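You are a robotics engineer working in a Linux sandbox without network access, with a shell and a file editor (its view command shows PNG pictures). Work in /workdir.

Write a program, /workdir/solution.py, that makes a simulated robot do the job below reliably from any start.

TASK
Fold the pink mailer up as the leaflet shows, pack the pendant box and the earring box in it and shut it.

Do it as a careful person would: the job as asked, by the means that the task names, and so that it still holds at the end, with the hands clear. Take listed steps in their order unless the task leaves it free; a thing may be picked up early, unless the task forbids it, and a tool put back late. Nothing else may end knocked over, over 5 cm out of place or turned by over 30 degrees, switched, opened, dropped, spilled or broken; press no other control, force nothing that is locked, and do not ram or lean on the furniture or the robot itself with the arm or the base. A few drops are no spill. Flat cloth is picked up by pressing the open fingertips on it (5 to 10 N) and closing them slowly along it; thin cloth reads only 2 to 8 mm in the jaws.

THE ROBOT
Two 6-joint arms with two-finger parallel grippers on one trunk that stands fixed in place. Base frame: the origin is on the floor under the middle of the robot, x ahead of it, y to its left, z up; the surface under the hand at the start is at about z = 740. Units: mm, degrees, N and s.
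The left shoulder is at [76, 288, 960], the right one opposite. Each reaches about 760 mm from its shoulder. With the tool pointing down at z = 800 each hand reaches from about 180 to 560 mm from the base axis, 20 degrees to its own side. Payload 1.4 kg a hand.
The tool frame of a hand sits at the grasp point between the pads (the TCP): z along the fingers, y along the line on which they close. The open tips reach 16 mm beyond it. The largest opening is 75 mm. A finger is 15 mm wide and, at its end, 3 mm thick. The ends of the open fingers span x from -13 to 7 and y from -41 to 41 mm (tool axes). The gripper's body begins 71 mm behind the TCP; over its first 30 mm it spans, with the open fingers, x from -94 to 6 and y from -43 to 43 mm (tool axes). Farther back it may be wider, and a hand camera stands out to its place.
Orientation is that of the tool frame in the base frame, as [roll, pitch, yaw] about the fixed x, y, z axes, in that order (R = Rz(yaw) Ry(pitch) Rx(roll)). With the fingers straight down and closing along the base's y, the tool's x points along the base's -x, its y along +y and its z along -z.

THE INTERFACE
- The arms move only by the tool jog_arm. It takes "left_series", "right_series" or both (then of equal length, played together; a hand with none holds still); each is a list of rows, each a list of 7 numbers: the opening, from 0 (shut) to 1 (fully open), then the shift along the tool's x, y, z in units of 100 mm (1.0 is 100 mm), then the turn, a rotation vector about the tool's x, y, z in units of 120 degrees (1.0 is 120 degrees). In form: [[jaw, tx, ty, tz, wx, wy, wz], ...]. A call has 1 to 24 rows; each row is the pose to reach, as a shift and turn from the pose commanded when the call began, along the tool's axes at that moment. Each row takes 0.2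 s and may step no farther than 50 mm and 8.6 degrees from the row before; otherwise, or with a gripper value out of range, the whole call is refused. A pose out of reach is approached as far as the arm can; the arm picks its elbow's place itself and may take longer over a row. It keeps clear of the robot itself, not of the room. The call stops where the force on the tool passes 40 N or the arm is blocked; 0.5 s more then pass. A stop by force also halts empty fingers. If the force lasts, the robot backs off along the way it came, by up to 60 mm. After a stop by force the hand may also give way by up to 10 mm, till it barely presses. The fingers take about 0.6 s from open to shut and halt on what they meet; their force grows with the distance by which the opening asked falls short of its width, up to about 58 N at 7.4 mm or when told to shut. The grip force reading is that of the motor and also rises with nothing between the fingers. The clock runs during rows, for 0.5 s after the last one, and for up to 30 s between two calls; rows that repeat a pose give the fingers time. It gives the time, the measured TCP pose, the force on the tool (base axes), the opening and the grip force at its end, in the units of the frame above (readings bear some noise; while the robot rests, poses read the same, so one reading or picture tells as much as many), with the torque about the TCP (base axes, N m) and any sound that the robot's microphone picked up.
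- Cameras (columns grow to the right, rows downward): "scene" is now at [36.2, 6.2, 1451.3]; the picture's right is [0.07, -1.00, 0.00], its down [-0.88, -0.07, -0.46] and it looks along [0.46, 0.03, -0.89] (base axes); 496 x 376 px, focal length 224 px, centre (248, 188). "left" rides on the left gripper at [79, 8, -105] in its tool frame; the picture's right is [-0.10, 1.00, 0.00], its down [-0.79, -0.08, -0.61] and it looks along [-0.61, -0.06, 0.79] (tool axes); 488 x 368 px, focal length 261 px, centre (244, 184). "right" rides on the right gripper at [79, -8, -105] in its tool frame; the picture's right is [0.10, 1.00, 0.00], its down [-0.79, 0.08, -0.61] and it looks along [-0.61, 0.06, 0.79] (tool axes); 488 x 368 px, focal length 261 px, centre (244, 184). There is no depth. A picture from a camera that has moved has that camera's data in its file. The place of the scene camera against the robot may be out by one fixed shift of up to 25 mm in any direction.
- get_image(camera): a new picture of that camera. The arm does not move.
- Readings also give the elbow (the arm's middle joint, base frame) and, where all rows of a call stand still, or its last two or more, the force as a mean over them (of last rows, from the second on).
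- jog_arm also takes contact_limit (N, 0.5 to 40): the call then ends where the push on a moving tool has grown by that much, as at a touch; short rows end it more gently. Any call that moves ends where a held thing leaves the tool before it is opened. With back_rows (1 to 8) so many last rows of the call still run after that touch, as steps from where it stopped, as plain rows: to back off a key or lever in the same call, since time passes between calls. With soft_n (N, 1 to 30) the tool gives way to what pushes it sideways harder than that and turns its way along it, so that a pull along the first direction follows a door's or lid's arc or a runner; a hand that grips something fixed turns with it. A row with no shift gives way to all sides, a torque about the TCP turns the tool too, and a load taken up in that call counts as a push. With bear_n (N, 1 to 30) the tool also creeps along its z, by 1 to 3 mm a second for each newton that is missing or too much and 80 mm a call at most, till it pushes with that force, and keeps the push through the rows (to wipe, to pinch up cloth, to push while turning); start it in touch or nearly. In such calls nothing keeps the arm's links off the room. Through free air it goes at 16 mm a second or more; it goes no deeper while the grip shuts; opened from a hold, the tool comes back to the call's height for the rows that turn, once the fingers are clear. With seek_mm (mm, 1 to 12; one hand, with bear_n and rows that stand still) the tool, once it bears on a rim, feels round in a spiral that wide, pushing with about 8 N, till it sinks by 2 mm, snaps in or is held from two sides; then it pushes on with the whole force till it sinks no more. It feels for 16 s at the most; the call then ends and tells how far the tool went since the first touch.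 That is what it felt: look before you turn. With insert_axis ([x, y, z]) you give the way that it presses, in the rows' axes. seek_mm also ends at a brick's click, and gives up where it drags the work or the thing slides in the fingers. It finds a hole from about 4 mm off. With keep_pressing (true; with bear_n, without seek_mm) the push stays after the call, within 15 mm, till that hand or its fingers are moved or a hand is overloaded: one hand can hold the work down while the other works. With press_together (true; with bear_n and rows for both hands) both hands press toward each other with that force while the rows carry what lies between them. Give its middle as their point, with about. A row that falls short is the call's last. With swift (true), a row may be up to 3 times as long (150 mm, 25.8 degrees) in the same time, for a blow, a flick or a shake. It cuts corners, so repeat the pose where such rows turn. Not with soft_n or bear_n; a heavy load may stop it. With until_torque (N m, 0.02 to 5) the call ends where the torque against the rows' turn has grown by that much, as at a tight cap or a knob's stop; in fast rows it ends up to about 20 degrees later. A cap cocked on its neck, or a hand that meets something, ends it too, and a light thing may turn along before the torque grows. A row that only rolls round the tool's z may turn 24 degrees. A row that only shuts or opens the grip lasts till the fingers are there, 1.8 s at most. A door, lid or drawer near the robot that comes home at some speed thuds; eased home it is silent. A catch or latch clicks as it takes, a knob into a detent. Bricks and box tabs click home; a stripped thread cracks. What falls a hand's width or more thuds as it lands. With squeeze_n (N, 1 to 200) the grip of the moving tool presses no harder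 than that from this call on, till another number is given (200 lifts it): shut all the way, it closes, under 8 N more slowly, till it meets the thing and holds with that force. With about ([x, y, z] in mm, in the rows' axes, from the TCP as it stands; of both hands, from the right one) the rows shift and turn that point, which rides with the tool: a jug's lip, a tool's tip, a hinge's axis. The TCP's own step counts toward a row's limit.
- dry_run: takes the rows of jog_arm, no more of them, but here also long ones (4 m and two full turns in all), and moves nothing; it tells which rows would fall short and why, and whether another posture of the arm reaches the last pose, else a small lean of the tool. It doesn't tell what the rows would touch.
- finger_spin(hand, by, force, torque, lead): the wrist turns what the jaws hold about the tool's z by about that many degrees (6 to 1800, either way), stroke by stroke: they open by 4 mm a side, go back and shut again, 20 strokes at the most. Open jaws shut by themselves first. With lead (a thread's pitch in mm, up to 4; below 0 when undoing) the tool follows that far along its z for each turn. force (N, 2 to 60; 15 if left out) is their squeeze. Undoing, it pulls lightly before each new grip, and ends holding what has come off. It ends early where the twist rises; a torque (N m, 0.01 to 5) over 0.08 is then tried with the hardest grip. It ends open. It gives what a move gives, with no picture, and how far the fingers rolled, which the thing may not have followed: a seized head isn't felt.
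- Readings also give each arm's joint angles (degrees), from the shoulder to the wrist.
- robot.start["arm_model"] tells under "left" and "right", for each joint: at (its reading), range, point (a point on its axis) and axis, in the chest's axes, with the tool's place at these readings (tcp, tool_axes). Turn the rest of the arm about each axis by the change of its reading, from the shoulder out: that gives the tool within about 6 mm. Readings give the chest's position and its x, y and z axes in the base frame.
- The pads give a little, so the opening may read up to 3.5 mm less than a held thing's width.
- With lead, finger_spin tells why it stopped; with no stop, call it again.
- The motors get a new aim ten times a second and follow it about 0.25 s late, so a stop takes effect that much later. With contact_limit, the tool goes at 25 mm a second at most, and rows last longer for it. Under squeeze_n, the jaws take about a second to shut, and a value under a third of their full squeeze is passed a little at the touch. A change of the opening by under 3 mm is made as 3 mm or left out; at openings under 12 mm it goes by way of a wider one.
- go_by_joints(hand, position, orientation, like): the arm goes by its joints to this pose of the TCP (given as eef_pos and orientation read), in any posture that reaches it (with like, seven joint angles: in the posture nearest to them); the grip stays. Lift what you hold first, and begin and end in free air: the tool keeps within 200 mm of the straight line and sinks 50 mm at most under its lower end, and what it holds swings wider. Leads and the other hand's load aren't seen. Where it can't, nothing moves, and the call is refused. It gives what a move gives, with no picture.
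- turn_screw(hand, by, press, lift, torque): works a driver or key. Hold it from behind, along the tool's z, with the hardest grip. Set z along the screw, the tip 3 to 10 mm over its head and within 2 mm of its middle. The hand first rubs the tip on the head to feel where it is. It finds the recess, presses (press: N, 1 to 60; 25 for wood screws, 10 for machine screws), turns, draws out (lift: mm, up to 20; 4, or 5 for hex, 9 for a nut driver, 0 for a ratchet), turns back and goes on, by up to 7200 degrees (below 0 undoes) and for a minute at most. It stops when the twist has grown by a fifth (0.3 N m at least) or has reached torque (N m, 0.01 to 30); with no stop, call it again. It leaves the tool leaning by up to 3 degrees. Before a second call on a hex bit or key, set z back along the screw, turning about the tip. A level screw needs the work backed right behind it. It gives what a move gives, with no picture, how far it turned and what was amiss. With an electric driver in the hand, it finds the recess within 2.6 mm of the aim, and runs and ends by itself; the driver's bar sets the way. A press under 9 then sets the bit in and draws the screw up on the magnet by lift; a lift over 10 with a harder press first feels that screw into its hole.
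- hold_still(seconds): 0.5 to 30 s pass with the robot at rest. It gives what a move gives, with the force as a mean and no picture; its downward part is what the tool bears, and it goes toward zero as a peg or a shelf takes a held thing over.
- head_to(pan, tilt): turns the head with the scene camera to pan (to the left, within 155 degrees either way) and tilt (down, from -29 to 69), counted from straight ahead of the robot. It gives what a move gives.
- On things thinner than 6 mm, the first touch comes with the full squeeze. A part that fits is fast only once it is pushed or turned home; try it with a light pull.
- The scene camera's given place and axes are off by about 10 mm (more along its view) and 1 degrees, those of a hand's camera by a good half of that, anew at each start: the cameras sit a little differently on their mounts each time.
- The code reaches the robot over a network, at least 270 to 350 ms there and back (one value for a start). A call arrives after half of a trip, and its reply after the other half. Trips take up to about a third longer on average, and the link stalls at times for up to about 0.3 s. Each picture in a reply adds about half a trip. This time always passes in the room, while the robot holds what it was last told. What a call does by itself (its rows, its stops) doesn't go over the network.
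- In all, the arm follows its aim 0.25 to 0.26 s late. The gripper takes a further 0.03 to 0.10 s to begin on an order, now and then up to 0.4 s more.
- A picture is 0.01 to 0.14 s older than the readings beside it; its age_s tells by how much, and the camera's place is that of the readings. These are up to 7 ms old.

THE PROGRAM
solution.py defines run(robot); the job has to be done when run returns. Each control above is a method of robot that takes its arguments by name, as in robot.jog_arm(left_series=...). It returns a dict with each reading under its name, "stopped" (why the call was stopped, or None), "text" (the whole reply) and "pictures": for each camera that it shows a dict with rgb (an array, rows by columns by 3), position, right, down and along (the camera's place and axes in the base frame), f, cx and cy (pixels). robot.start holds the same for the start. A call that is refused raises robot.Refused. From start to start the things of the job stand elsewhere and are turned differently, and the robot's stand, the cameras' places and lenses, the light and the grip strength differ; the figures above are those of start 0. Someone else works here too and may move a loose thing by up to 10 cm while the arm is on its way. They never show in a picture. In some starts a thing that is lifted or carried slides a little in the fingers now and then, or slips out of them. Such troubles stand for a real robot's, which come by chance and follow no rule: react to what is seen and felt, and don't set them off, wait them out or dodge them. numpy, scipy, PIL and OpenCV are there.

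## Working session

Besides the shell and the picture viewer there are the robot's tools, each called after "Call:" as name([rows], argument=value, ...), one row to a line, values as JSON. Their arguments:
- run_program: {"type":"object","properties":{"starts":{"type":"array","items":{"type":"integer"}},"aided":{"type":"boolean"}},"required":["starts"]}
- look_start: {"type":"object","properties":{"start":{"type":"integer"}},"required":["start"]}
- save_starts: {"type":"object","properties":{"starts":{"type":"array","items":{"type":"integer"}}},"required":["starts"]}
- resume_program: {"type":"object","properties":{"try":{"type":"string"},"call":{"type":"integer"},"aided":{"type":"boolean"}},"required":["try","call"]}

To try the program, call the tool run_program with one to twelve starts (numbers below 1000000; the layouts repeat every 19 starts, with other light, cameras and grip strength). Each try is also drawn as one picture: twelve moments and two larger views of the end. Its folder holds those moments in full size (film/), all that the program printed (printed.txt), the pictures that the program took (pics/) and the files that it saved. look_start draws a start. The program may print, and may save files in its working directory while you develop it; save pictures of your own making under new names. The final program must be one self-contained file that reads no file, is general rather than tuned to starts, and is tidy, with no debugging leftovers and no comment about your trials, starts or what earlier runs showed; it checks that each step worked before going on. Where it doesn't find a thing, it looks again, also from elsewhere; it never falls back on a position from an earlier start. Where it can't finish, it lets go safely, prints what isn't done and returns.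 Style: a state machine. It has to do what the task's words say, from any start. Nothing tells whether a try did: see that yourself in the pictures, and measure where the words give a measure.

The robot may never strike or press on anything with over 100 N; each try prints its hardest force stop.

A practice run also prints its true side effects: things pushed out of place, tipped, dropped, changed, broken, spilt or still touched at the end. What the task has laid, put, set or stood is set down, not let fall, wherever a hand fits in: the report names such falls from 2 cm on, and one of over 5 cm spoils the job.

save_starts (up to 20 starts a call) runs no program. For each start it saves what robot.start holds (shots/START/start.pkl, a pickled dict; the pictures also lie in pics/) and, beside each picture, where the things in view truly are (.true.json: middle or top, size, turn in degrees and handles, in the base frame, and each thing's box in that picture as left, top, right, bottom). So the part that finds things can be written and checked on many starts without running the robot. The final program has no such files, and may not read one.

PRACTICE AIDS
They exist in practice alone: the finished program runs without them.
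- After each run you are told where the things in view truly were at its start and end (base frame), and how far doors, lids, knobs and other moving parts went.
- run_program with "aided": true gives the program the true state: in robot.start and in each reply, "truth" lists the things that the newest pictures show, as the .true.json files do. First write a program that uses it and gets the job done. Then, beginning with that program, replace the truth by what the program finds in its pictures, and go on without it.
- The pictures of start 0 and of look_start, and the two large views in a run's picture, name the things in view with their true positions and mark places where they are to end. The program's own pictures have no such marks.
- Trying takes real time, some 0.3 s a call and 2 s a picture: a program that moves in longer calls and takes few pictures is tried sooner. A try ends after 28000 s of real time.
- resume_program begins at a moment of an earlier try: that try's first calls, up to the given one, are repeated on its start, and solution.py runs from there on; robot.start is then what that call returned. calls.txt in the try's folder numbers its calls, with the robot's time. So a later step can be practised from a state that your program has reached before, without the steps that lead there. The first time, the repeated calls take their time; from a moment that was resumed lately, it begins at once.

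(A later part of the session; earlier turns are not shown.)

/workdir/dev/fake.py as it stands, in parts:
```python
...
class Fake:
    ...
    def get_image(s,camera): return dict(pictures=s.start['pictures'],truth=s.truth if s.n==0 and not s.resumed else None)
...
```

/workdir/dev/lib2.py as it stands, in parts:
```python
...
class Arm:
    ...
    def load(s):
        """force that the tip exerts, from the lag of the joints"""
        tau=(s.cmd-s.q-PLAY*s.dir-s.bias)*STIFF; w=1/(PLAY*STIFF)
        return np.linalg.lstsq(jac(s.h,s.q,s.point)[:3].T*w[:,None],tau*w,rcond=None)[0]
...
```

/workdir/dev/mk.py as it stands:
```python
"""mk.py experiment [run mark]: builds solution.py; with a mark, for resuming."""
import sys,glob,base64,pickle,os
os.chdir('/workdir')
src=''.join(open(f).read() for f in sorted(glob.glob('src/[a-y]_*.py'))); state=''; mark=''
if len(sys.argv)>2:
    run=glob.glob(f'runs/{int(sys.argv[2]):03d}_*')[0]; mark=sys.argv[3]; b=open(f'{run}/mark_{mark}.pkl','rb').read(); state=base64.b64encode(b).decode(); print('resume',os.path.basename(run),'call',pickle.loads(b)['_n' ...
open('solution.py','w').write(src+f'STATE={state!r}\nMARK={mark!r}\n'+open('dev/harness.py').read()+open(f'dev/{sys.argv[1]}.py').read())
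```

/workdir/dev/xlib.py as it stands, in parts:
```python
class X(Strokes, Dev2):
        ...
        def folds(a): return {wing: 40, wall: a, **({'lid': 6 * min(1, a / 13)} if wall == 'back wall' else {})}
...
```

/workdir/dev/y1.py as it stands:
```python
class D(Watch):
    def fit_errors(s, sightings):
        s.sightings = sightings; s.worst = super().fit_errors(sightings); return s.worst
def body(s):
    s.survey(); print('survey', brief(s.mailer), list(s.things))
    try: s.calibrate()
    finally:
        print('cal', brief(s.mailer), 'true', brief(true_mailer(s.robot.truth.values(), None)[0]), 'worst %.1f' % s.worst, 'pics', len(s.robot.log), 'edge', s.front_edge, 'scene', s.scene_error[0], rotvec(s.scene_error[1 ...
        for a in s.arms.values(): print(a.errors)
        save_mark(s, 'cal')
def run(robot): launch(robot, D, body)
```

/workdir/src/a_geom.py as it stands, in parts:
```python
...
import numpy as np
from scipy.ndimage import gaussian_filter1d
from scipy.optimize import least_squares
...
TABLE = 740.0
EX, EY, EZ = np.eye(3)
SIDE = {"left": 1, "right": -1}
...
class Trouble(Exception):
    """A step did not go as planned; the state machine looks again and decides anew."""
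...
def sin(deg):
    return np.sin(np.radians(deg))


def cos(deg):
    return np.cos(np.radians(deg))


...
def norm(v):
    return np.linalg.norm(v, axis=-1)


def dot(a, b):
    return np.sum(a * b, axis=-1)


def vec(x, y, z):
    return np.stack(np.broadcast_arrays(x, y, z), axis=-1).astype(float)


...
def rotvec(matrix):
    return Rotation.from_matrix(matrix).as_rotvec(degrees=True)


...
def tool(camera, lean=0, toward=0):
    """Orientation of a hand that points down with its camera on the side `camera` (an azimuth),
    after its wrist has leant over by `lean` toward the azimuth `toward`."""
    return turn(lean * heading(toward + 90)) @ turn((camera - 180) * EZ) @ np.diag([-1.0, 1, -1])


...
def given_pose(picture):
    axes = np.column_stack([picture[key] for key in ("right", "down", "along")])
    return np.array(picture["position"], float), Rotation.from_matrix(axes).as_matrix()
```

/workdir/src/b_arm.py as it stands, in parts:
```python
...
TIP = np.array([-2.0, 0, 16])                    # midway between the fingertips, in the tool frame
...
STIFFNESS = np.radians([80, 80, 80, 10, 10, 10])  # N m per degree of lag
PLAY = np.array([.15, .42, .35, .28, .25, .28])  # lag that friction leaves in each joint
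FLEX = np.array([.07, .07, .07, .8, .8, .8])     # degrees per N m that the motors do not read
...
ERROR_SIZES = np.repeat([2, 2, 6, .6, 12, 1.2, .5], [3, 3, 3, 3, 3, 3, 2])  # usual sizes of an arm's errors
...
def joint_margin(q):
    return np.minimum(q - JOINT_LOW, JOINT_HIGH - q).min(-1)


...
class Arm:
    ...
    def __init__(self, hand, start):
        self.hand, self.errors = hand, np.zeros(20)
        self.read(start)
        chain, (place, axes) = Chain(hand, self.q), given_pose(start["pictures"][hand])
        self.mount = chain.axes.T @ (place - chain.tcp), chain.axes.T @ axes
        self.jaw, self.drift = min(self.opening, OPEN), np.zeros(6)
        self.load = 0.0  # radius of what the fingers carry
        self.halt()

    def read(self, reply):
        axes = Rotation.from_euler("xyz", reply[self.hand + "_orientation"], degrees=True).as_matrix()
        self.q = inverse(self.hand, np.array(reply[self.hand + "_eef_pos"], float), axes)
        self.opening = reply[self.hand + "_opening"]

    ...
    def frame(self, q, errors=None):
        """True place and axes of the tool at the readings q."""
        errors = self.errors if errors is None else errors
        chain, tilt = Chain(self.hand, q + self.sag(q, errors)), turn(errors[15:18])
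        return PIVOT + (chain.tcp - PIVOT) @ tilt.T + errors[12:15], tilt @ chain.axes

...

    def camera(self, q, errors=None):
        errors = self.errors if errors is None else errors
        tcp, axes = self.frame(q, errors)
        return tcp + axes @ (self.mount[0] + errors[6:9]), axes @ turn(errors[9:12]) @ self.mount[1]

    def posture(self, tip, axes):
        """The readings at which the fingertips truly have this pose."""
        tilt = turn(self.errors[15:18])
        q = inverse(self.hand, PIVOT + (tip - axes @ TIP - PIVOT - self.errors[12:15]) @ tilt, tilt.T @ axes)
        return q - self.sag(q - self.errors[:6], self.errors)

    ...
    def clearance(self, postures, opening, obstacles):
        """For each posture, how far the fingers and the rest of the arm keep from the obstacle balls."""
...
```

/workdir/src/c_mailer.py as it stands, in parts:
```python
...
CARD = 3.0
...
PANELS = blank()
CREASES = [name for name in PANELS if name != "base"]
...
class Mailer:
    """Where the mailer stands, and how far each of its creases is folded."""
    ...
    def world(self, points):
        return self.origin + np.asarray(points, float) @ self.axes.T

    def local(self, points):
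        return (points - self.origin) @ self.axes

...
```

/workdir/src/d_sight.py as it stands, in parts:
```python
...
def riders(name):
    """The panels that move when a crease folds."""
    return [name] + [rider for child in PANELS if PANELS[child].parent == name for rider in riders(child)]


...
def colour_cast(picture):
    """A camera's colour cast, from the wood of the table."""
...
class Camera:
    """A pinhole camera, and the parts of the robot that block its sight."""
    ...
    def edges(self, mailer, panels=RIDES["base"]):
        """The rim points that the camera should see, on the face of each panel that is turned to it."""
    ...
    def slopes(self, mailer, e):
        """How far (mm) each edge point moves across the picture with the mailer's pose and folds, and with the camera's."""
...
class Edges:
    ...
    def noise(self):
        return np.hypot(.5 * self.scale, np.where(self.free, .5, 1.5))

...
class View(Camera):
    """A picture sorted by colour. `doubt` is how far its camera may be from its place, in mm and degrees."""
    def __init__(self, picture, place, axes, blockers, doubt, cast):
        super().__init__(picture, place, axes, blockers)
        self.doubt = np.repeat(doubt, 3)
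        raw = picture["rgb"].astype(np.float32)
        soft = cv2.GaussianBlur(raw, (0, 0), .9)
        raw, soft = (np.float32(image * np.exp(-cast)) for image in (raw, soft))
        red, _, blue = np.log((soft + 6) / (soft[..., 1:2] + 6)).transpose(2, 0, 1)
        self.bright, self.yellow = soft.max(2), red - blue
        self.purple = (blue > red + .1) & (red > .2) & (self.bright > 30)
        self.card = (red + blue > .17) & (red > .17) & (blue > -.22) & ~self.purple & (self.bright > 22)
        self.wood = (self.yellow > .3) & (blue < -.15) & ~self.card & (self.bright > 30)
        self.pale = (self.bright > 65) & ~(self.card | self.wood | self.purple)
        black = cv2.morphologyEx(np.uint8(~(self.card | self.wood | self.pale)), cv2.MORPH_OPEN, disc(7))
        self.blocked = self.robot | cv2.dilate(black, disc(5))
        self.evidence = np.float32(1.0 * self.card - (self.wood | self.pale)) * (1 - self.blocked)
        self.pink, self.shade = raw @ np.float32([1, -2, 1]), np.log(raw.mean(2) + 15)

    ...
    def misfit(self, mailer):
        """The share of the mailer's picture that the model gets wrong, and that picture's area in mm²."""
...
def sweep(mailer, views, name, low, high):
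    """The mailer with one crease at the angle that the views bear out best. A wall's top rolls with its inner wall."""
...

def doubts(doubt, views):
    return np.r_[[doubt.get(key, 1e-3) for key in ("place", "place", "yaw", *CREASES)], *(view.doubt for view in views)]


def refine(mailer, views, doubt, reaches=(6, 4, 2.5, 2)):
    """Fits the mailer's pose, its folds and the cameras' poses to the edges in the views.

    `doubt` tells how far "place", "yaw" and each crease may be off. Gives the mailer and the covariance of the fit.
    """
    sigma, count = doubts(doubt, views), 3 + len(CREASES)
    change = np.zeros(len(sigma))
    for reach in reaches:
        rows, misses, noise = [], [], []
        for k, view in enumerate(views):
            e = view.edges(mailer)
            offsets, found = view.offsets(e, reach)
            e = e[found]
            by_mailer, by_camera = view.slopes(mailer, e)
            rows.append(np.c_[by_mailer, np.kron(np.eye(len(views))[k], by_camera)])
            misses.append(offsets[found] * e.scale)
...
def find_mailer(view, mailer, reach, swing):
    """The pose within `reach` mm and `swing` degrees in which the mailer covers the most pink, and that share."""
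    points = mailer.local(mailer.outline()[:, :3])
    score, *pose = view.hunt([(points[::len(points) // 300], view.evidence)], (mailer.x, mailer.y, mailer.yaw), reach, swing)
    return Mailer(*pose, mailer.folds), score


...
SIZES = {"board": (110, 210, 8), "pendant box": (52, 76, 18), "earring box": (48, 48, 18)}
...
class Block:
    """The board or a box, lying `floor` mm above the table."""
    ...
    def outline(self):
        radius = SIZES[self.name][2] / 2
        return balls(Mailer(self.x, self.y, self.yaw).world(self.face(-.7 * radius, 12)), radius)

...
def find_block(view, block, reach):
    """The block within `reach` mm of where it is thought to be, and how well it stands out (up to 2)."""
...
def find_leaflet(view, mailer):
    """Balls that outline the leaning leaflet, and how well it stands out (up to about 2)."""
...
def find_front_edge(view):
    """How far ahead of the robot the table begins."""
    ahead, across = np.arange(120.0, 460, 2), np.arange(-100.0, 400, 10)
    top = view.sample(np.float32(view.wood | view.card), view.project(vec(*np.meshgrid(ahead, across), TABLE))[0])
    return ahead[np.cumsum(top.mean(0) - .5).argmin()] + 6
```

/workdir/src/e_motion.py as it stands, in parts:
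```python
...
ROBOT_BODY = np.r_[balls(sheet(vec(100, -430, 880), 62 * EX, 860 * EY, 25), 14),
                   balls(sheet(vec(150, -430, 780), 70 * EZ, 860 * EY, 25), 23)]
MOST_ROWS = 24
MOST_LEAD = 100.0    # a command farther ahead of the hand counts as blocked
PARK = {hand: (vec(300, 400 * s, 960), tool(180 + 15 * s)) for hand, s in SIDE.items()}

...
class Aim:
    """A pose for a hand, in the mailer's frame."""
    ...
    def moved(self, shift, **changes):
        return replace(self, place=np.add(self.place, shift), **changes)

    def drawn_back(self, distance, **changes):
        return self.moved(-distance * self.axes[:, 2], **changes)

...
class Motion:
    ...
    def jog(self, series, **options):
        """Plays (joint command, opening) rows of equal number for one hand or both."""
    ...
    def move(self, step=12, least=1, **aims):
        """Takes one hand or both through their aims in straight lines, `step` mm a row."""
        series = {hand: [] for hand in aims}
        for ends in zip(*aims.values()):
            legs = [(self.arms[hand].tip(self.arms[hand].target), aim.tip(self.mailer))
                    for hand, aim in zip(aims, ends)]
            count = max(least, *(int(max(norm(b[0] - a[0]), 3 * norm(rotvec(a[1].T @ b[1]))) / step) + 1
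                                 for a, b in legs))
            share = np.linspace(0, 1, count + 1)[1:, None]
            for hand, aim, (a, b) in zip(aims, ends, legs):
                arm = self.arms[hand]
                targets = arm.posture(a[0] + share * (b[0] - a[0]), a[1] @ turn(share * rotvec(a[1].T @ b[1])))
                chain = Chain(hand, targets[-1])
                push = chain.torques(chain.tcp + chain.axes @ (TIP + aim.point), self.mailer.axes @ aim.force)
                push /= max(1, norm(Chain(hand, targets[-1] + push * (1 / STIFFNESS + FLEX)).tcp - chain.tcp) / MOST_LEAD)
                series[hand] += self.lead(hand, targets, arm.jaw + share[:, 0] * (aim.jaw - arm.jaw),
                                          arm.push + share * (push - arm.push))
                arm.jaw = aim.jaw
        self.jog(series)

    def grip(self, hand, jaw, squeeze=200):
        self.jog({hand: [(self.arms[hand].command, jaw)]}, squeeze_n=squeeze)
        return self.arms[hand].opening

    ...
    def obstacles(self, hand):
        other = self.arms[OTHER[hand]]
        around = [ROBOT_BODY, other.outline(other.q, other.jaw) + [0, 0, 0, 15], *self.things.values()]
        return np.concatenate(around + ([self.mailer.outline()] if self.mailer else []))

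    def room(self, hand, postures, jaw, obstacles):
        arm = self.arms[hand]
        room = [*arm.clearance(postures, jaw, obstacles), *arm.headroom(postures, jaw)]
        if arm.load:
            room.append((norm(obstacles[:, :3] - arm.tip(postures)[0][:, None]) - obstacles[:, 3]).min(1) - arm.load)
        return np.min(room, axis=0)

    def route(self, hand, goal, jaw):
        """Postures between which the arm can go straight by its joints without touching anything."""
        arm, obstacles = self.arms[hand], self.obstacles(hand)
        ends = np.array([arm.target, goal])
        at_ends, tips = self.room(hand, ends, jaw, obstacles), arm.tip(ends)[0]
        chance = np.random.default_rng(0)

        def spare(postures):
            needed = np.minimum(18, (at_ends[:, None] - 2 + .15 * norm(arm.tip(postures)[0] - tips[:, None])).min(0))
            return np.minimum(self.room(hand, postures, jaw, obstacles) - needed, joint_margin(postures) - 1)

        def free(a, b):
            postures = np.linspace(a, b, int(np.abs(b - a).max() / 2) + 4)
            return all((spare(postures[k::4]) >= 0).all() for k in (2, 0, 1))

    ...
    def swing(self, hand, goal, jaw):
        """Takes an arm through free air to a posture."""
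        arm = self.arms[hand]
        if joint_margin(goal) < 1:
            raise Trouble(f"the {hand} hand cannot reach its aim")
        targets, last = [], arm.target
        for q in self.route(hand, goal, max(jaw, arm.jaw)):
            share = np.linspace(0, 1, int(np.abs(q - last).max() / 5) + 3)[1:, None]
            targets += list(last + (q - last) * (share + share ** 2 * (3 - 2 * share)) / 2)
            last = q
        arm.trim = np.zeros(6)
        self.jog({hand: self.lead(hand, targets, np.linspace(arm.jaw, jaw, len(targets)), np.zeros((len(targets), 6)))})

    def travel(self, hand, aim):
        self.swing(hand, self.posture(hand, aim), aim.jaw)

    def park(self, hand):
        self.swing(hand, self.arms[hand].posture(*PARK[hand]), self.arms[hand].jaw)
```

```bash
cd /workdir && python3 - <<'E'
s=open('src/d_sight.py').read()
s=s.replace('''        self.doubt = np.repeat(doubt, 3)
        raw =''','''        self.given, self.doubt = (place, axes), np.repeat(doubt, 3)
        raw =''')
s=s.replace('''def doubts(doubt, views):
    return np.r_[[doubt.get(key, 1e-3) for key in ("place", "place", "yaw", *CREASES)], *(view.doubt for view in views)]
''','''def doubts(doubt):
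    return np.array([doubt.get(key, 1e-3) for key in ("place", "place", "yaw", *CREASES)])
''')
s=s.replace('''    sigma, count = doubts(doubt, views), 3 + len(CREASES)
    change = np.zeros(len(sigma))
''','''    sigma, count = np.concatenate([doubts(doubt)] + [view.doubt for view in views]), 3 + len(CREASES)
    change = np.zeros(len(sigma))
    for view in views:
        view.place, view.axes = view.given
''')
open('src/d_sight.py','w').write(s)

s=open('src/b_arm.py').read()
s=s.replace('''    def camera(self, q, errors=None):''','''    def strained(self):
        """The readings at which the free arm would stand as it now does under its load."""
        return self.q - FLEX * STIFFNESS * (self.command - self.q - PLAY * self.drift - self.trim)

    def camera(self, q, errors=None):''')
open('src/b_arm.py','w').write(s)

s=open('src/e_motion.py').read()
s=s.replace('''        arm = self.arms[hand]
        tip, axes = arm.tip(arm.q - FLEX * STIFFNESS * (arm.command - arm.q - PLAY * arm.drift - arm.trim))
        return self.mailer.local(tip + axes @ point)
''','''        tip, axes = self.arms[hand].tip(self.arms[hand].strained())
        return self.mailer.local(tip + axes @ point)

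    def now(self, hand):
        """The aim at which the hand stays as it is, without pushing."""
        tip, axes = self.arms[hand].tip(self.arms[hand].target)
        return Aim(self.mailer.local(tip), self.mailer.axes.T @ axes, self.arms[hand].jaw)
''')
s=s.replace('''        chance = np.random.default_rng(0)
''','''        chance, margin = np.random.default_rng(0), min(1, joint_margin(ends[0]) - .1)
''').replace("joint_margin(postures) - 1)","joint_margin(postures) - margin)")
s=s.replace('''        self.jog({hand: self.lead(hand, targets, np.linspace(arm.jaw, jaw, len(targets)), np.zeros((len(targets), 6)))})
''','''        rows = self.lead(hand, targets, np.linspace(arm.jaw, jaw, len(targets)), np.zeros((len(targets), 6)))
        self.jog({hand: rows}, squeeze_n=arm.squeeze if arm.load else FULL_SQUEEZE)
''')
s=s.replace('''    def grip(self, hand, jaw, squeeze=200):
''','''    def grip(self, hand, jaw, squeeze=FULL_SQUEEZE):
        self.arms[hand].squeeze = squeeze
''').replace('''MOST_ROWS = 24
''','''MOST_ROWS = 24
FULL_SQUEEZE = 200
''')
s=s.replace('''    def park(self, hand):
        self.swing(hand, self.arms[hand].posture(*PARK[hand]), self.arms[hand].jaw)
''','''    def park(self, hand):
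        arm = self.arms[hand]
        if norm(arm.posture(*PARK[hand]) - arm.target) > 8:
            self.swing(hand, arm.posture(*PARK[hand]), arm.jaw)
''')
s=s.replace('''    def drawn_back(self, distance, **changes):''','''    def pushing(self, force):
        return replace(self, force=force)

    def slack(self):
        return replace(self, force=(0, 0, 0))

    def drawn_back(self, distance, **changes):''')
open('src/e_motion.py','w').write(s)
s=open('src/b_arm.py').read()
s=s.replace('''        self.load = 0.0  # radius of what the fingers carry
''','''        self.load, self.squeeze = 0.0, None  # the radius of what the fingers carry, and how hard they hold it
''')
open('src/b_arm.py','w').write(s)
E
cat > src/f_watch.py <<'E'
# ---------------------------------------------------------------- looking

LEANS = [(0, 0)] + list(itertools.product((12, 24, 36, 46, 55, 64), range(0, 360, 20)))
POSES = np.array([tool(camera, *lean) for camera in range(0, 360, 15) for lean in LEANS])
GAZE = vec(-sin(20), 0, cos(20))            # a hand's camera sees best along this way, past the fingertips
EFFORT = np.array([2, 1.5, 1.5, 1, 1, .6])  # how much a degree of each joint counts
HEAD_POSES = [(10, 62), (-25, 58), (40, 58), (10, 45)]
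HAND_DOUBT, SCENE_DOUBT = (1, .25), (3, .2)  # of a calibrated camera's place, in mm and degrees
CALIBRATION_VIEWS = 11


def corner(axes, way):
    """The point of the shut fingertips that leads when they move that way."""
    lead = np.clip(np.einsum("...i,...ij->...j", way, axes) / .15, -1, 1)
    return vec(1.75 + 6.25 * lead[..., 0], 2 * lead[..., 1], 0)


class Watch(Motion):
    """Keeps the models of the cameras, the mailer and the other things true to the pictures."""

    def __init__(self, robot):
        super().__init__(robot)
        self.casts, self.blocks, self.front_edge = {}, {}, None
        self.scene_error = np.zeros(3), np.eye(3)
        self.fixed = set()  # creases that are locked at a right angle

    def blockers(self, camera, q=None):
        """The parts of the robot that may block a camera's sight; of its own arm, the hand at the readings q."""
        parts = [part for arm in self.arms.values() if arm.hand != camera for part in arm.blockers(arm.q, arm.opening)]
        return parts + (self.arms[camera].blockers(q, self.arms[camera].opening)[:3] if camera in SIDE else [])

    def view(self, camera, doubt=None):
        picture = self.robot.get_image(camera=camera)["pictures"][camera]
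        if camera not in self.casts:
            self.casts[camera] = colour_cast(picture)
        if camera in SIDE:
            arm = self.arms[camera]
            return View(picture, *arm.camera(arm.q), self.blockers(camera, arm.q), doubt or HAND_DOUBT, self.casts[camera])
        (place, axes), (shift, twist) = given_pose(picture), self.scene_error
        return View(picture, place + shift, axes @ twist, self.blockers(camera), doubt or SCENE_DOUBT, self.casts[camera])

    def viewpoints(self, hand, target, distances, poses):
        """Postures in free air in which the hand's camera faces a point from one of these distances."""
        arm = self.arms[hand]
        postures = np.concatenate([arm.posture(target - poses @ (arm.mount[0] + distance * GAZE - TIP), poses)
                                   for distance in distances])
        postures = postures[joint_margin(postures) > 10]
        if len(postures):
            postures = postures[self.room(hand, postures, arm.jaw, self.obstacles(hand)[::2]) > 45]
        if not len(postures):
            raise Trouble(f"the {hand} hand finds no place to look from")
        return postures

    def camera_at(self, hand, q):
        return Camera(self.robot.start["pictures"][hand], *self.arms[hand].camera(q), self.blockers(hand, q))

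    # -- the table

    def survey(self):
        """Finds the flat blank, the leaflet, the board, the boxes and the table's edge with the scene camera."""
        self.mailer = None
        for hand in SIDE:
            self.park(hand)
        for pan, tilt in HEAD_POSES:
            self.robot.head_to(pan=pan, tilt=tilt)
            view = self.view("scene", (.01, .01))
            mailer, score = find_mailer(view, Mailer(400, 100, 0), 280, 180)
            if score > .6:
                self.mailer, _ = refine(mailer, [view], {"place": 10, "yaw": 3}, (15, 8))
                return self.note_things(view)
        raise Trouble("the mailer is nowhere in sight")

    def note_things(self, view):
        self.front_edge = find_front_edge(view)
        leaflet, score = find_leaflet(view, self.mailer)
        if score > 1:
            self.things["leaflet"] = leaflet
        for name in SIZES:
            block, score = find_block(view, Block(name, 400, -150, 0, 0 if name == "board" else SIZES["board"][2]), 330)
            if score > 1:
                self.note(block)

    def note(self, block):
        self.blocks[block.name], self.things[block.name] = block, block.outline()

    # -- the cameras' and arms' errors

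    def calibrate(self):
        """Looks at the flat blank from many sides and touches it with either hand, and fits the arms' errors."""
        sightings, touches = ({hand: [] for hand in SIDE} for _ in range(2))
        before = self.view("scene")
        for hand, arm in self.arms.items():
            self.grip(hand, 0)
            postures = self.viewpoints(hand, self.mailer.world((50, 0, 0)), (210, 300), POSES[::5])
            apart = 1e4 - 1e3 * arm.frame(postures)[1][:, 2, 2] - norm(postures - arm.q)
            while len(sightings[hand]) < CALIBRATION_VIEWS and apart.max() > 0:
                q = postures[apart.argmax()]
                if self.camera_at(hand, q).edges(self.mailer).length.sum() < 750:
                    apart[apart.argmax()] = 0
                    continue
                apart = np.minimum(apart, norm((postures - q) * EFFORT))
                self.swing(hand, q, 0)
                sightings[hand] += self.sight(hand)
                self.fit_errors(sightings, touches)
            if len(sightings[hand]) < CALIBRATION_VIEWS:
                raise Trouble(f"the {hand} hand has too few views of the blank")
            touches[hand] = [self.touch(hand, lean) for lean in (15, 45)]
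            self.park(hand)
        view = self.view("scene", (20, 1))
        if self.fit_errors(sightings, touches) > 6 or np.mean(view.evidence * before.evidence < 0) > .01:
            raise Trouble("the views of the blank do not agree")
        refine(self.mailer, [view], {}, (45, 30, 20, 12, 8, 5, 4, 4))
        (shift, twist), (place, axes) = self.scene_error, view.given
        self.scene_error = shift + view.place - place, twist @ axes.T @ view.axes
        self.note_things(view)

    def sight(self, hand):
        """The readings, the camera's pose against the blank and that pose's weights, if the blank fits the picture."""
        view = self.view(hand, (15, 3))
        _, covariance = refine(self.mailer, [view], {}, (45, 30, 20, 12, 8, 5, 3, 2, 2))
        whiten = np.linalg.inv(np.linalg.cholesky(covariance[-6:, -6:] + np.diag(np.repeat([.5, .12], 3) ** 2)))
        sighting = (self.arms[hand].q, self.mailer.local(view.place), self.mailer.axes.T @ view.axes,
                    whiten @ np.kron(np.eye(2), self.mailer.axes))
        return [sighting] if view.misfit(self.mailer)[0] < .01 else []

    def touch(self, hand, lean):
        """Touches the blank lightly. Gives the readings there, and the point of the tool that touched."""
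        axes = self.mailer.axes.T @ tool(180, lean, 110 * SIDE[hand])
        aims = [Aim(vec(x, y, CARD), axes, point=corner(axes, -EZ)) for x in (-40, 0, 40) for y in (-120, -60, 0, 60, 120)]
        postures = np.array([self.posture(hand, aim) for aim in aims])
        aim = aims[np.minimum(3 * joint_margin(postures), self.arms[hand].clearance(postures, 0, ROBOT_BODY)[1]).argmax()]
        self.travel(hand, aim.moved(30 * EZ))
        self.move(step=5, least=3, **{hand: [aim.moved(3 * EZ), aim.moved(-3 * EZ, force=-2.5 * EZ)]})
        touched = self.arms[hand].strained(), TIP + aim.point
        self.move(**{hand: [aim.moved(35 * EZ)]})
        return touched

    def fit_errors(self, sightings, touches):
        """Fits both arms' errors and the blank's pose to the sightings and touches. Gives the worst miss, in sigmas."""
        pose = np.array([self.mailer.x, self.mailer.y, self.mailer.yaw])

        def misses(x):
            mailer, found = Mailer(*x[:3]), [(x[:3] - pose) / [40, 40, 4], x[3:] / np.tile(ERROR_SIZES, 2)]
            for arm, errors in zip(self.arms.values(), x[3:].reshape(2, -1)):
                if sightings[arm.hand]:
                    q, places, axes, whiten = map(np.array, zip(*sightings[arm.hand]))
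                    place, turns = arm.camera(q, errors)
                    off = np.c_[places - mailer.local(place), rotvec(axes @ turns.transpose(0, 2, 1) @ mailer.axes)]
                    found.append(np.einsum("nij,nj->ni", whiten, off).ravel())
                if touches[arm.hand]:
                    q, points = map(np.array, zip(*touches[arm.hand]))
                    tcp, axes = arm.frame(q, errors)
                    found.append((tcp[:, 2] + dot(axes[:, 2], points) - TABLE - CARD) / .4)
            return np.concatenate(found)

        fit = least_squares(misses, np.r_[pose, *(arm.errors for arm in self.arms.values())], loss="soft_l1", f_scale=2)
        self.mailer = Mailer(*fit.x[:3])
        for arm, errors in zip(self.arms.values(), fit.x[3:].reshape(2, -1)):
            arm.errors = errors
        return np.abs(fit.fun).max()

    # -- the mailer, as it is folded

    def relocate(self):
        """Looks for the mailer anew with the scene camera, if it is not where it is thought to be."""
        view = self.view("scene")
        share, _ = view.misfit(self.mailer)
        if share > .02:
            mailer, _ = refine(find_mailer(view, self.mailer, 140, 45)[0], [view], {"place": 10, "yaw": 3}, (12, 8, 5))
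            if view.misfit(mailer)[0] < .7 * share:
                self.mailer = mailer

    def glance(self, hand):
        """Just before a touch, trims the mailer's pose to what the hand's camera sees."""
        view = self.view(hand)
        mailer, _ = refine(self.mailer, [view], {"place": 2.5, "yaw": .8})
        share, area = view.misfit(mailer)
        if share * area > 500 and share > .05:
            raise Trouble("the mailer is not where it was")
        self.mailer = mailer

    def viewpoint(self, hand, creases, known):
        """A posture, near if possible, in which the hand's camera adds most to what is known of the pose and creases."""
        arm, count = self.arms[hand], 3 + len(CREASES)
        panels = [name for crease in creases for name in riders(crease)[:3]] or PANELS
        postures = self.viewpoints(hand, self.mailer.outline(panels)[:, :3].mean(0), (180, 280), POSES[::4])
        efforts = norm((postures - arm.q) * EFFORT)
        order = efforts.argsort()

        def cost(k):
            camera = self.camera_at(hand, postures[k])
            e = camera.edges(self.mailer)
            rows = np.c_[camera.slopes(self.mailer, e)] / (2.5 * e.noise[:, None])
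            weights = rows.T @ rows + block_diag(np.linalg.inv(known), np.diag(np.repeat(HAND_DOUBT, 3) ** -2.0))
            return norm(vagueness(np.linalg.inv(weights)[:count, :count], creases)) + efforts[k] / 250

        return postures[min(order[np.unique(np.int32(np.linspace(0, 1, 70) ** 2 * (len(order) - 1)))], key=cost)]

    def look(self, hand, unsure):
        """Finds the mailer's pose, and each unsure crease's angle within its range, from up to three viewpoints."""
        count, views = 3 + len(CREASES), []
        doubt = {name: 2.5 for name, fold in self.mailer.folds.items() if abs(fold) > 3 and name not in self.fixed}
        doubt.update(dict.fromkeys(unsure, 8), place=8, yaw=2.5)
        mailer, known = self.mailer, np.diag(doubts(doubt) ** 2)
        while len(views) < 3 and vagueness(known, unsure).max() > 1:
            self.swing(hand, self.viewpoint(hand, unsure, known), self.arms[hand].jaw)
            views.append(self.view(hand))
            mailer, _ = refine(mailer, views, doubt, (16, 10, 6, 4))
            for name in sorted(unsure, key=CREASES.index):
                mailer = sweep(mailer, views, name, *unsure[name])
            mailer, covariance = refine(mailer, views, doubt)
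            known = covariance[:count, :count]
            sure = {name: mailer.folds[name] for name, sigma in zip(CREASES, np.diag(known)[3:] ** .5)
                    if sigma < 1.5 or name in unsure}
            self.mailer = mailer = replace(mailer, folds={**self.mailer.folds, **sure})
        if any(share > .04 and share * area > 500 for share, area in (view.misfit(mailer) for view in views)):
            raise Trouble("the mailer does not look as expected")


def vagueness(covariance, creases):
    """How unsure the mailer's pose and these creases are, against what will do."""
    sigma = np.diag(covariance) ** .5
    return np.r_[sigma[:3] / [1.6, 1.6, .7], [sigma[3 + CREASES.index(name)] / 1.8 for name in creases]]


E
sed -i 's/^from scipy.ndimage import gaussian_filter1d/from scipy.linalg import block_diag\nfrom scipy.ndimage import gaussian_filter1d/' src/a_geom.py
python3 dev/mk.py y1; sed -i 's/def fit_errors(s, sightings):/def fit_errors(s, sightings, touches):/; s/s.sightings = sightings; s.worst = super().fit_errors(sightings)/s.sightings = sightings; s.touches = touches; s.worst = super().fit_errors(sightings, touches)/' dev/y1.py; python3 dev/mk.py y1
```

```text
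(no output)
```

Call:
run_program(starts=[4,6,5,16], aided=true)

```text
start 4: the program ran to its end; ended at 234 s after 79 calls; force stops 0; side effects: none; picture: runs/077_start4/film.png
truly, at the start (base frame, mm): pink mailer middle [424.0, -25.0, 741.0], turned -105.0 degrees; pendant box middle [517.0, -282.0, 757.0], turned -56.0 degrees; pink mailer inside top [428.0, -26.0, 743.0], turned -105.0 degrees; earring box middle [430.0, -341.0, 757.0], turned -56.0 degrees; pink mailer left inner wall middle [472.0, 158.0, 741.0], turned to 0.0 degrees (shut 90.0, open 0.0); pink mailer left front ear middle [370.0, 101.0, 741.0], turned to -0.0 degrees (shut 90.0, open 0.0); pink mailer left wall top middle [463.0, 125.0, 741.0], turned to 0.0 degrees (shut 90.0, open 0.0); pink mailer left outer wall middle [454.0, 91.0, 741.0], turned to -0.0 degrees (shut 90.0, open 0.0); order board middle [476.0, -310.0, 744.0], turned -56.0 degrees; pink mailer right inner wall middle [376.0, -208.0, 741.0], turned to 0.0 degrees (shut 90.0, open 0.0); pink mailer right wall top middle [384.0, -175.0, 741.0], turned to 0.0 degrees (shut 90.0, open 0.0); pink mailer front wall middle [341.0, -3.0, 741.0], turned to 0.0 degrees (shut 90.0, open 0.0)
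truly, at the end (base frame, mm): pink mailer middle [424.0, -25.0, 742.0], turned -105.0 degrees; pendant box middle [517.0, -282.0, 757.0], turned -56.0 degrees; pink mailer inside top [428.0, -26.0, 743.0], turned -105.0 degrees; earring box middle [430.0, -341.0, 757.0], turned -56.0 degrees; order board middle [476.0, -310.0, 744.0], turned -56.0 degrees; pink mailer right inner wall middle [376.0, -208.0, 742.0], turned to -0.0 degrees (shut 90.0, open 0.0); pink mailer right wall top middle [384.0, -175.0, 742.0], turned to 0.0 degrees (shut 90.0, open 0.0); pink mailer right outer wall middle [393.0, -141.0, 742.0], turned to 0.0 degrees (shut 90.0, open 0.0); pink mailer right front ear middle [315.0, -109.0, 742.0], turned to 0.0 degrees (shut 90.0, open 0.0); pink mailer left inner wall middle [472.0, 158.0, 742.0], turned to -0.0 degrees (shut 90.0, open 0.0); pink mailer right back ear middle [477.0, -152.0, 742.0], turned to 0.0 degrees (shut 90.0, open 0.0); pink mailer left front ear middle [370.0, 101.0, 742.0], turned to 0.0 degrees (shut 90.0, open 0.0); pink mailer left wall top middle [463.0, 125.0, 742.0], turned to 0.0 degrees (shut 90.0, open 0.0); pink mailer right lid wing middle [562.0, -165.0, 742.0], turned to -0.0 degrees (shut 90.0, open 0.0); pink mailer left outer wall middle [454.0, 91.0, 742.0], turned to 0.0 degrees (shut 90.0, open 0.0)
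truly, parts that move: pink mailer left inner wall turns from 90 (shut) to 0 (open) degrees: 0 at the start, 0 to 0 on the way, -0 at the end; pink mailer left front ear turns from 90 (shut) to 0 (open) degrees: -0 at the start, -0 to -0 on the way, 0 at the end; pink mailer left wall top turns from 90 (shut) to 0 (open) degrees: 0 at the start, 0 to 0 on the way, 0 at the end; pink mailer left outer wall turns from 90 (shut) to 0 (open) degrees: -0 at the start, -0 to -0 on the way, 0 at the end; pink mailer right inner wall turns from 90 (shut) to 0 (open) degrees: 0 at the start, 0 to 0 on the way, -0 at the end; pink mailer right wall top turns from 90 (shut) to 0 (open) degrees: 0 at the start, 0 to 0 on the way, 0 at the end; pink mailer front wall turns from 90 (shut) to 0 (open) degrees: 0 at the start, 0 to 0 on the way, 0 at the end; pink mailer right outer wall turns from 90 (shut) to 0 (open) degrees: -0 at the start, -0 to -0 on the way, 0 at the end

start 6: the program ran to its end; ended at 202 s after 68 calls; force stops 0; side effects: none; picture: runs/077_start6/film.png
truly, at the start (base frame, mm): pink mailer middle [495.0, 218.0, 741.0], turned -101.0 degrees; pendant box middle [577.0, -188.0, 757.0], turned 157.0 degrees; pink mailer inside top [498.0, 217.0, 743.0], turned -101.0 degrees; earring box middle [618.0, -91.0, 757.0], turned 157.0 degrees; pink mailer front wall middle [411.0, 234.0, 741.0], turned to 0.0 degrees (shut 90.0, open 0.0); pink mailer right front ear middle [392.0, 127.0, 741.0], turned to -0.0 degrees (shut 90.0, open 0.0); pink mailer left front ear middle [432.0, 340.0, 741.0], turned to -0.0 degrees (shut 90.0, open 0.0); pink mailer right outer wall middle [472.0, 100.0, 741.0], turned to -0.0 degrees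 (shut 90.0, open 0.0); pink mailer right wall top middle [466.0, 66.0, 741.0], turned to 0.0 degrees (shut 90.0, open 0.0); pink mailer left outer wall middle [517.0, 336.0, 741.0], turned to -0.0 degrees (shut 90.0, open 0.0); pink mailer right inner wall middle [460.0, 32.0, 741.0], turned to 0.0 degrees (shut 90.0, open 0.0); pink mailer left wall top middle [523.0, 370.0, 741.0], turned to 0.0 degrees (shut 90.0, open 0.0); pink mailer back wall middle [579.0, 202.0, 741.0], turned to -0.0 degrees (shut 90.0, open 0.0); pink mailer left inner wall middle [529.0, 404.0, 741.0], turned to 0.0 degrees (shut 90.0, open 0.0); pink mailer right back ear middle [557.0, 96.0, 741.0], turned to 0.0 degrees (shut 90.0, open 0.0); pink mailer left back ear middle [597.0, 309.0, 741.0], turned to 0.0 degrees (shut 90.0, open 0.0)
truly, at the end (base frame, mm): pink mailer middle [495.0, 217.0, 742.0], turned -100.0 degrees; pendant box middle [577.0, -188.0, 757.0], turned 157.0 degrees; pink mailer inside top [499.0, 217.0, 743.0], turned -100.0 degrees; earring box middle [618.0, -91.0, 757.0], turned 157.0 degrees; pink mailer right front ear middle [392.0, 126.0, 742.0], turned to 0.0 degrees (shut 90.0, open 0.0); pink mailer right outer wall middle [473.0, 99.0, 742.0], turned to -0.0 degrees (shut 90.0, open 0.0); pink mailer front wall middle [411.0, 233.0, 742.0], turned to 0.0 degrees (shut 90.0, open 0.0); pink mailer right wall top middle [467.0, 65.0, 742.0], turned to 0.0 degrees (shut 90.0, open 0.0); pink mailer right inner wall middle [460.0, 31.0, 742.0], turned to -0.0 degrees (shut 90.0, open 0.0); pink mailer right back ear middle [558.0, 95.0, 742.0], turned to 0.0 degrees (shut 90.0, open 0.0); pink mailer back wall middle [579.0, 202.0, 742.0], turned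 to -0.0 degrees (shut 90.0, open 0.0); pink mailer left front ear middle [432.0, 340.0, 742.0], turned to -0.0 degrees (shut 90.0, open 0.0); pink mailer left outer wall middle [517.0, 335.0, 742.0], turned to 0.0 degrees (shut 90.0, open 0.0); pink mailer right lid wing middle [643.0, 88.0, 742.0], turned to 0.0 degrees (shut 90.0, open 0.0); pink mailer left back ear middle [597.0, 309.0, 742.0], turned to -0.0 degrees (shut 90.0, open 0.0); pink mailer lid middle [661.0, 187.0, 742.0], turned to 0.0 degrees (shut 90.0, open 0.0)
truly, parts that move: pink mailer front wall turns from 90 (shut) to 0 (open) degrees: 0 at the start, 0 to 0 on the way, 0 at the end; pink mailer right front ear turns from 90 (shut) to 0 (open) degrees: -0 at the start, -0 to -0 on the way, 0 at the end; pink mailer left front ear turns from 90 (shut) to 0 (open) degrees: -0 at the start, -0 to -0 on the way, -0 at the end; pink mailer right outer wall turns from 90 (shut) to 0 (open) degrees: -0 at the start, -0 to -0 on the way, -0 at the end; pink mailer right wall top turns from 90 (shut) to 0 (open) degrees: 0 at the start, 0 to 0 on the way, 0 at the end; pink mailer left outer wall turns from 90 (shut) to 0 (open) degrees: -0 at the start, -0 to -0 on the way, 0 at the end; pink mailer right inner wall turns from 90 (shut) to 0 (open) degrees: 0 at the start, 0 to 0 on the way, -0 at the end; pink mailer left wall top turns from 90 (shut) to 0 (open) degrees: 0 at the start, 0 to 0 on the way, -0 at the end
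FAILED solution.py", line 999, in travel
    self.swing(hand, self.posture(hand, aim), aim.jaw)
    ~~~~~~~~~~^^^^^^^^^^^^^^^^^^^^^^^^^^^^^^^^^^^^^^^^
  File "solution.py", line 988, in swing
    raise Trouble(f"the {hand} hand cannot reach its aim")
<run_path>.Trouble: the right hand cannot reach its aim

start 5: the program ran to its end; ended at 206 s after 75 calls; force stops 0; side effects: none; picture: runs/077_start5/film.png
truly, at the start (base frame, mm): pink mailer middle [367.0, 188.0, 741.0], turned -124.0 degrees; pendant box middle [294.0, -219.0, 757.0], turned 175.0 degrees; pink mailer inside top [370.0, 186.0, 743.0], turned -124.0 degrees; earring box middle [304.0, -114.0, 757.0], turned 175.0 degrees; pink mailer front wall middle [296.0, 235.0, 741.0], turned to 0.0 degrees (shut 90.0, open 0.0); pink mailer right front ear middle [237.0, 144.0, 741.0], turned to -0.0 degrees (shut 90.0, open 0.0); pink mailer right outer wall middle [300.0, 88.0, 741.0], turned to -0.0 degrees (shut 90.0, open 0.0); order board middle [299.0, -169.0, 744.0], turned 175.0 degrees; pink mailer right wall top middle [281.0, 59.0, 741.0], turned to 0.0 degrees (shut 90.0, open 0.0); pink mailer right inner wall middle [262.0, 31.0, 741.0], turned to 0.0 degrees (shut 90.0, open 0.0); pink mailer left front ear middle [358.0, 325.0, 741.0], turned to -0.0 degrees (shut 90.0, open 0.0); pink mailer back wall middle [438.0, 140.0, 741.0], turned to -0.0 degrees (shut 90.0, open 0.0); pink mailer right back ear middle [377.0, 51.0, 741.0], turned to 0.0 degrees (shut 90.0, open 0.0); pink mailer left outer wall middle [434.0, 288.0, 741.0], turned to -0.0 degrees (shut 90.0, open 0.0); pink mailer left wall top middle [453.0, 317.0, 741.0], turned to 0.0 degrees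 (shut 90.0, open 0.0); pink mailer left back ear middle [497.0, 232.0, 741.0], turned to 0.0 degrees (shut 90.0, open 0.0)
truly, at the end (base frame, mm): pink mailer middle [367.0, 188.0, 742.0], turned -124.0 degrees; pendant box middle [294.0, -219.0, 757.0], turned 175.0 degrees; pink mailer inside top [370.0, 186.0, 743.0], turned -124.0 degrees; earring box middle [304.0, -114.0, 757.0], turned 175.0 degrees; pink mailer left front ear middle [357.0, 325.0, 742.0], turned to 0.0 degrees (shut 90.0, open 0.0); pink mailer left wall top middle [453.0, 317.0, 742.0], turned to -0.0 degrees (shut 90.0, open 0.0); pink mailer left outer wall middle [433.0, 288.0, 742.0], turned to 0.0 degrees (shut 90.0, open 0.0); pink mailer left inner wall middle [472.0, 345.0, 742.0], turned to -0.0 degrees (shut 90.0, open 0.0); pink mailer front wall middle [296.0, 235.0, 742.0], turned to -0.0 degrees (shut 90.0, open 0.0); order board middle [299.0, -169.0, 744.0], turned 175.0 degrees; pink mailer left back ear middle [497.0, 232.0, 742.0], turned to 0.0 degrees (shut 90.0, open 0.0); pink mailer right front ear middle [237.0, 144.0, 742.0], turned to 0.0 degrees (shut 90.0, open 0.0); pink mailer back wall middle [438.0, 140.0, 741.0], turned to 0.0 degrees (shut 90.0, open 0.0); pink mailer right outer wall middle [300.0, 88.0, 742.0], turned to 0.0 degrees (shut 90.0, open 0.0); pink mailer left lid wing middle [564.0, 177.0, 742.0], turned to 0.0 degrees (shut 90.0, open 0.0); pink mailer right wall top middle [281.0, 59.0, 742.0], turned to -0.0 degrees (shut 90.0, open 0.0)
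truly, parts that move: pink mailer front wall turns from 90 (shut) to 0 (open) degrees: 0 at the start, 0 to 0 on the way, -0 at the end; pink mailer right front ear turns from 90 (shut) to 0 (open) degrees: -0 at the start, -0 to -0 on the way, 0 at the end; pink mailer right outer wall turns from 90 (shut) to 0 (open) degrees: -0 at the start, -0 to -0 on the way, 0 at the end; pink mailer right wall top turns from 90 (shut) to 0 (open) degrees: 0 at the start, 0 to 0 on the way, -0 at the end; pink mailer right inner wall turns from 90 (shut) to 0 (open) degrees: 0 at the start, 0 to 0 on the way, -0 at the end; pink mailer left front ear turns from 90 (shut) to 0 (open) degrees: -0 at the start, -0 to -0 on the way, 0 at the end; pink mailer back wall turns from 90 (shut) to 0 (open) degrees: -0 at the start, -0 to -0 on the way, 0 at the end; pink mailer right back ear turns from 90 (shut) to 0 (open) degrees: 0 at the start, 0 to 0 on the way, 0 at the end

start 16: the program ran to its end; ended at 216 s after 77 calls; force stops 0; side effects: none; picture: runs/077_start16/film.png
truly, at the start (base frame, mm): pink mailer middle [289.0, 53.0, 741.0], turned -71.0 degrees; pendant box middle [388.0, -245.0, 757.0], turned 135.0 degrees; pink mailer inside top [293.0, 55.0, 743.0], turned -71.0 degrees; earring box middle [462.0, -171.0, 757.0], turned 135.0 degrees; pink mailer back wall middle [370.0, 81.0, 741.0], turned to -0.0 degrees (shut 90.0, open 0.0); order board middle [423.0, -210.0, 744.0], turned 135.0 degrees; pink mailer left back ear middle [333.0, 184.0, 741.0], turned to 0.0 degrees (shut 90.0, open 0.0); pink mailer left outer wall middle [250.0, 167.0, 741.0], turned to -0.0 degrees (shut 90.0, open 0.0); pink mailer right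 inner wall middle [351.0, -125.0, 741.0], turned to 0.0 degrees (shut 90.0, open 0.0); pink mailer front wall middle [209.0, 25.0, 741.0], turned to 0.0 degrees (shut 90.0, open 0.0); pink mailer left wall top middle [239.0, 200.0, 741.0], turned to 0.0 degrees (shut 90.0, open 0.0); pink mailer right wall top middle [340.0, -93.0, 741.0], turned to 0.0 degrees (shut 90.0, open 0.0); pink mailer lid middle [450.0, 109.0, 741.0], turned to -0.0 degrees (shut 90.0, open 0.0); pink mailer left front ear middle [174.0, 128.0, 741.0], turned to -0.0 degrees (shut 90.0, open 0.0); pink mailer right back ear middle [405.0, -22.0, 741.0], turned to 0.0 degrees (shut 90.0, open 0.0); pink mailer left lid wing middle [417.0, 204.0, 741.0], turned to 0.0 degrees (shut 90.0, open 0.0)
truly, at the end (base frame, mm): pink mailer middle [290.0, 54.0, 742.0], turned -71.0 degrees; pendant box middle [388.0, -245.0, 757.0], turned 135.0 degrees; pink mailer inside top [294.0, 56.0, 743.0], turned -71.0 degrees; earring box middle [462.0, -171.0, 757.0], turned 135.0 degrees; pink mailer left inner wall middle [227.0, 233.0, 742.0], turned to -0.0 degrees (shut 90.0, open 0.0); order board middle [423.0, -210.0, 744.0], turned 135.0 degrees; pink mailer left wall top middle [239.0, 200.0, 742.0], turned to -0.0 degrees (shut 90.0, open 0.0); pink mailer left back ear middle [333.0, 185.0, 742.0], turned to 0.0 degrees (shut 90.0, open 0.0); pink mailer left lid wing middle [417.0, 205.0, 742.0], turned to 0.0 degrees (shut 90.0, open 0.0); pink mailer left outer wall middle [250.0, 167.0, 742.0], turned to 0.0 degrees (shut 90.0, open 0.0); pink mailer right inner wall middle [352.0, -124.0, 742.0], turned to 0.0 degrees (shut 90.0, open 0.0); pink mailer left front ear middle [175.0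, 129.0, 742.0], turned to 0.0 degrees (shut 90.0, open 0.0); pink mailer right wall top middle [341.0, -92.0, 742.0], turned to 0.1 degrees (shut 90.0, open 0.0); pink mailer right front ear middle [246.0, -76.0, 742.0], turned to 0.0 degrees (shut 90.0, open 0.0); pink mailer back wall middle [371.0, 83.0, 741.0], turned to 0.0 degrees (shut 90.0, open 0.0); pink mailer lid middle [450.0, 110.0, 742.0], turned to 0.0 degrees (shut 90.0, open 0.0)
truly, parts that move: pink mailer back wall turns from 90 (shut) to 0 (open) degrees: -0 at the start, -0 to -0 on the way, 0 at the end; pink mailer left back ear turns from 90 (shut) to 0 (open) degrees: 0 at the start, 0 to 0 on the way, 0 at the end; pink mailer left outer wall turns from 90 (shut) to 0 (open) degrees: -0 at the start, -0 to -0 on the way, 0 at the end; pink mailer right inner wall turns from 90 (shut) to 0 (open) degrees: 0 at the start, 0 to 0 on the way, 0 at the end; pink mailer front wall turns from 90 (shut) to 0 (open) degrees: 0 at the start, 0 to 0 on the way, 0 at the end; pink mailer left wall top turns from 90 (shut) to 0 (open) degrees: 0 at the start, 0 to 0 on the way, -0 at the end; pink mailer right wall top turns from 90 (shut) to 0 (open) degrees: 0 at the start, 0 to 0.1 on the way, 0.1 at the end; pink mailer lid turns from 90 (shut) to 0 (open) degrees: -0 at the start, -0 to -0 on the way, 0 at the end
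```

```bash
cd /workdir; for r in runs/077_*; do echo $r; cut -c1-600 $r/out.txt; done
```

```text
runs/077_start16
survey 275.0 44.1 19.7 ['leaflet', 'board', 'pendant box', 'earring box']
cal 284.8 47.8 18.4 true 289.6 53.9 19.1 worst 1.5 pics 25 edge 184.0 scene [-6.1 -3.2 -12.9] [1.5 0. 1.3]
[0.6 0.4 0.1 -1.9 -0.9 1. -3.6 2.5 1. 0.2 -0.5 -0.2 -2.8 -0. 6.3 0.4 -1.5 -0.1 -0.3 -0.3]
[-0.2 0.1 0.7 0.6 1.3 -0.1 -4.6 0.2 -3. -0.6 -0.2 0.3 2.8 0.1 7.4 0.1 -1.6 0.1 -0.1 -0.2]
END cpu 22 wall 130 calls 77
runs/077_start4
survey 417.0 7.4 -14.5 ['leaflet', 'board', 'pendant box', 'earring box']
cal 410.1 -25.2 -14.9 true 423.6 -25.1 -14.7 worst 1.9 pics 25 edge 230.0 scene [ 6. -15.3 -20.1] [-0.4 1.3 0.1]
[0.4 -0.7 0.4 1.6 0.9 -1.7 7. -5.5 5.6 0.5 -0.1 -0.2 -2.4 -1.6 -0.5 0.1 -0.6 0.1 -0.3 -0.4]
[-0.3 0.1 0.6 2.3 -0.5 -3.6 0.3 0.6 -6.7 0.5 0.5 -0. 2.5 1.7 4.5 -0.1 -1.1 -0.1 -0.4 -0.3]
END cpu 23 wall 144 calls 79
runs/077_start5
survey 345.8 206.0 -33.7 ['leaflet', 'board', 'pendant box', 'earring box']
cal 351.1 191.7 -33.2 true 366.8 188.0 -33.7 worst 2.1 pics 25 edge 172.0 scene [1.2 -4.9 2.5] [0.2 0.7 -0.7]
[-0.5 -0.5 1.4 2. 0.8 4.2 -2.8 -0.9 8. 0.1 -0.1 -0.3 2.2 0.8 8.1 -0.5 -0.8 0. 0.1 -0.1]
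[0.1 -0.8 -0.5 2.2 -1.4 -0.9 2.8 6.4 -3.1 0.2 0.5 -0.1 -2.2 -0.8 -4.7 -0.6 -0.3 -0. -0.1 -0.5]
END cpu 22 wall 132 calls 75
runs/077_start6
survey 485.1 223.3 -10.7 ['leaflet', 'board', 'pendant box', 'earring box']
cal 490.4 220.3 -10.1 true 494.6 217.4 -10.5 worst 2.2 pics 24 edge 326.0 scene [0. 0. 0.] [0. 0. 0.]
[-0.9 -0.2 -0.1 1.1 -1.8 0. 4.3 -1.1 -12.1 0.1 -0.2 -0.2 2.9 1.7 1.3 0.1 -0.8 0.1 -0.1 -0.4]
[-0. -0.9 0.3 -1. -1.1 -0.5 5.9 -2. -2.4 -0.1 0.4 -0. -2.9 -1.7 1.9 -0.4 -0.6 -0.1 -0.1 -0.2]
Traceback (most recent call last): File "solution.py", line 1283, in launch try: body(job) ~~~~^^^^^ File "solution.py", line 1292, in body try: s.calibrate() ~~~~~~~~~~~^^ File "solution.py", line 1113, in calibrate touches[hand] = [self.touch(hand, lean) for lean in (15, 45)] ~~~~~~~~~~^^^^^^^^^^^^ File "solution.py", line 1138, in touch self.travel(hand, aim.moved(30 * EZ)) ~~~~~~~~~~~^^^^^^^^^^^^^^^^^^^^^^^^^^ File "solution.py", line 999, in travel self.swing(hand, self.posture(hand, aim), aim.jaw) ~~~~~~~~~~^^^^^^^^^^^^^^^^^^^^^^^^^^^^^^^^^^^^^^^^ File "solution.py", line 988, in swing r
END cpu 20 wall 121 calls 68
```

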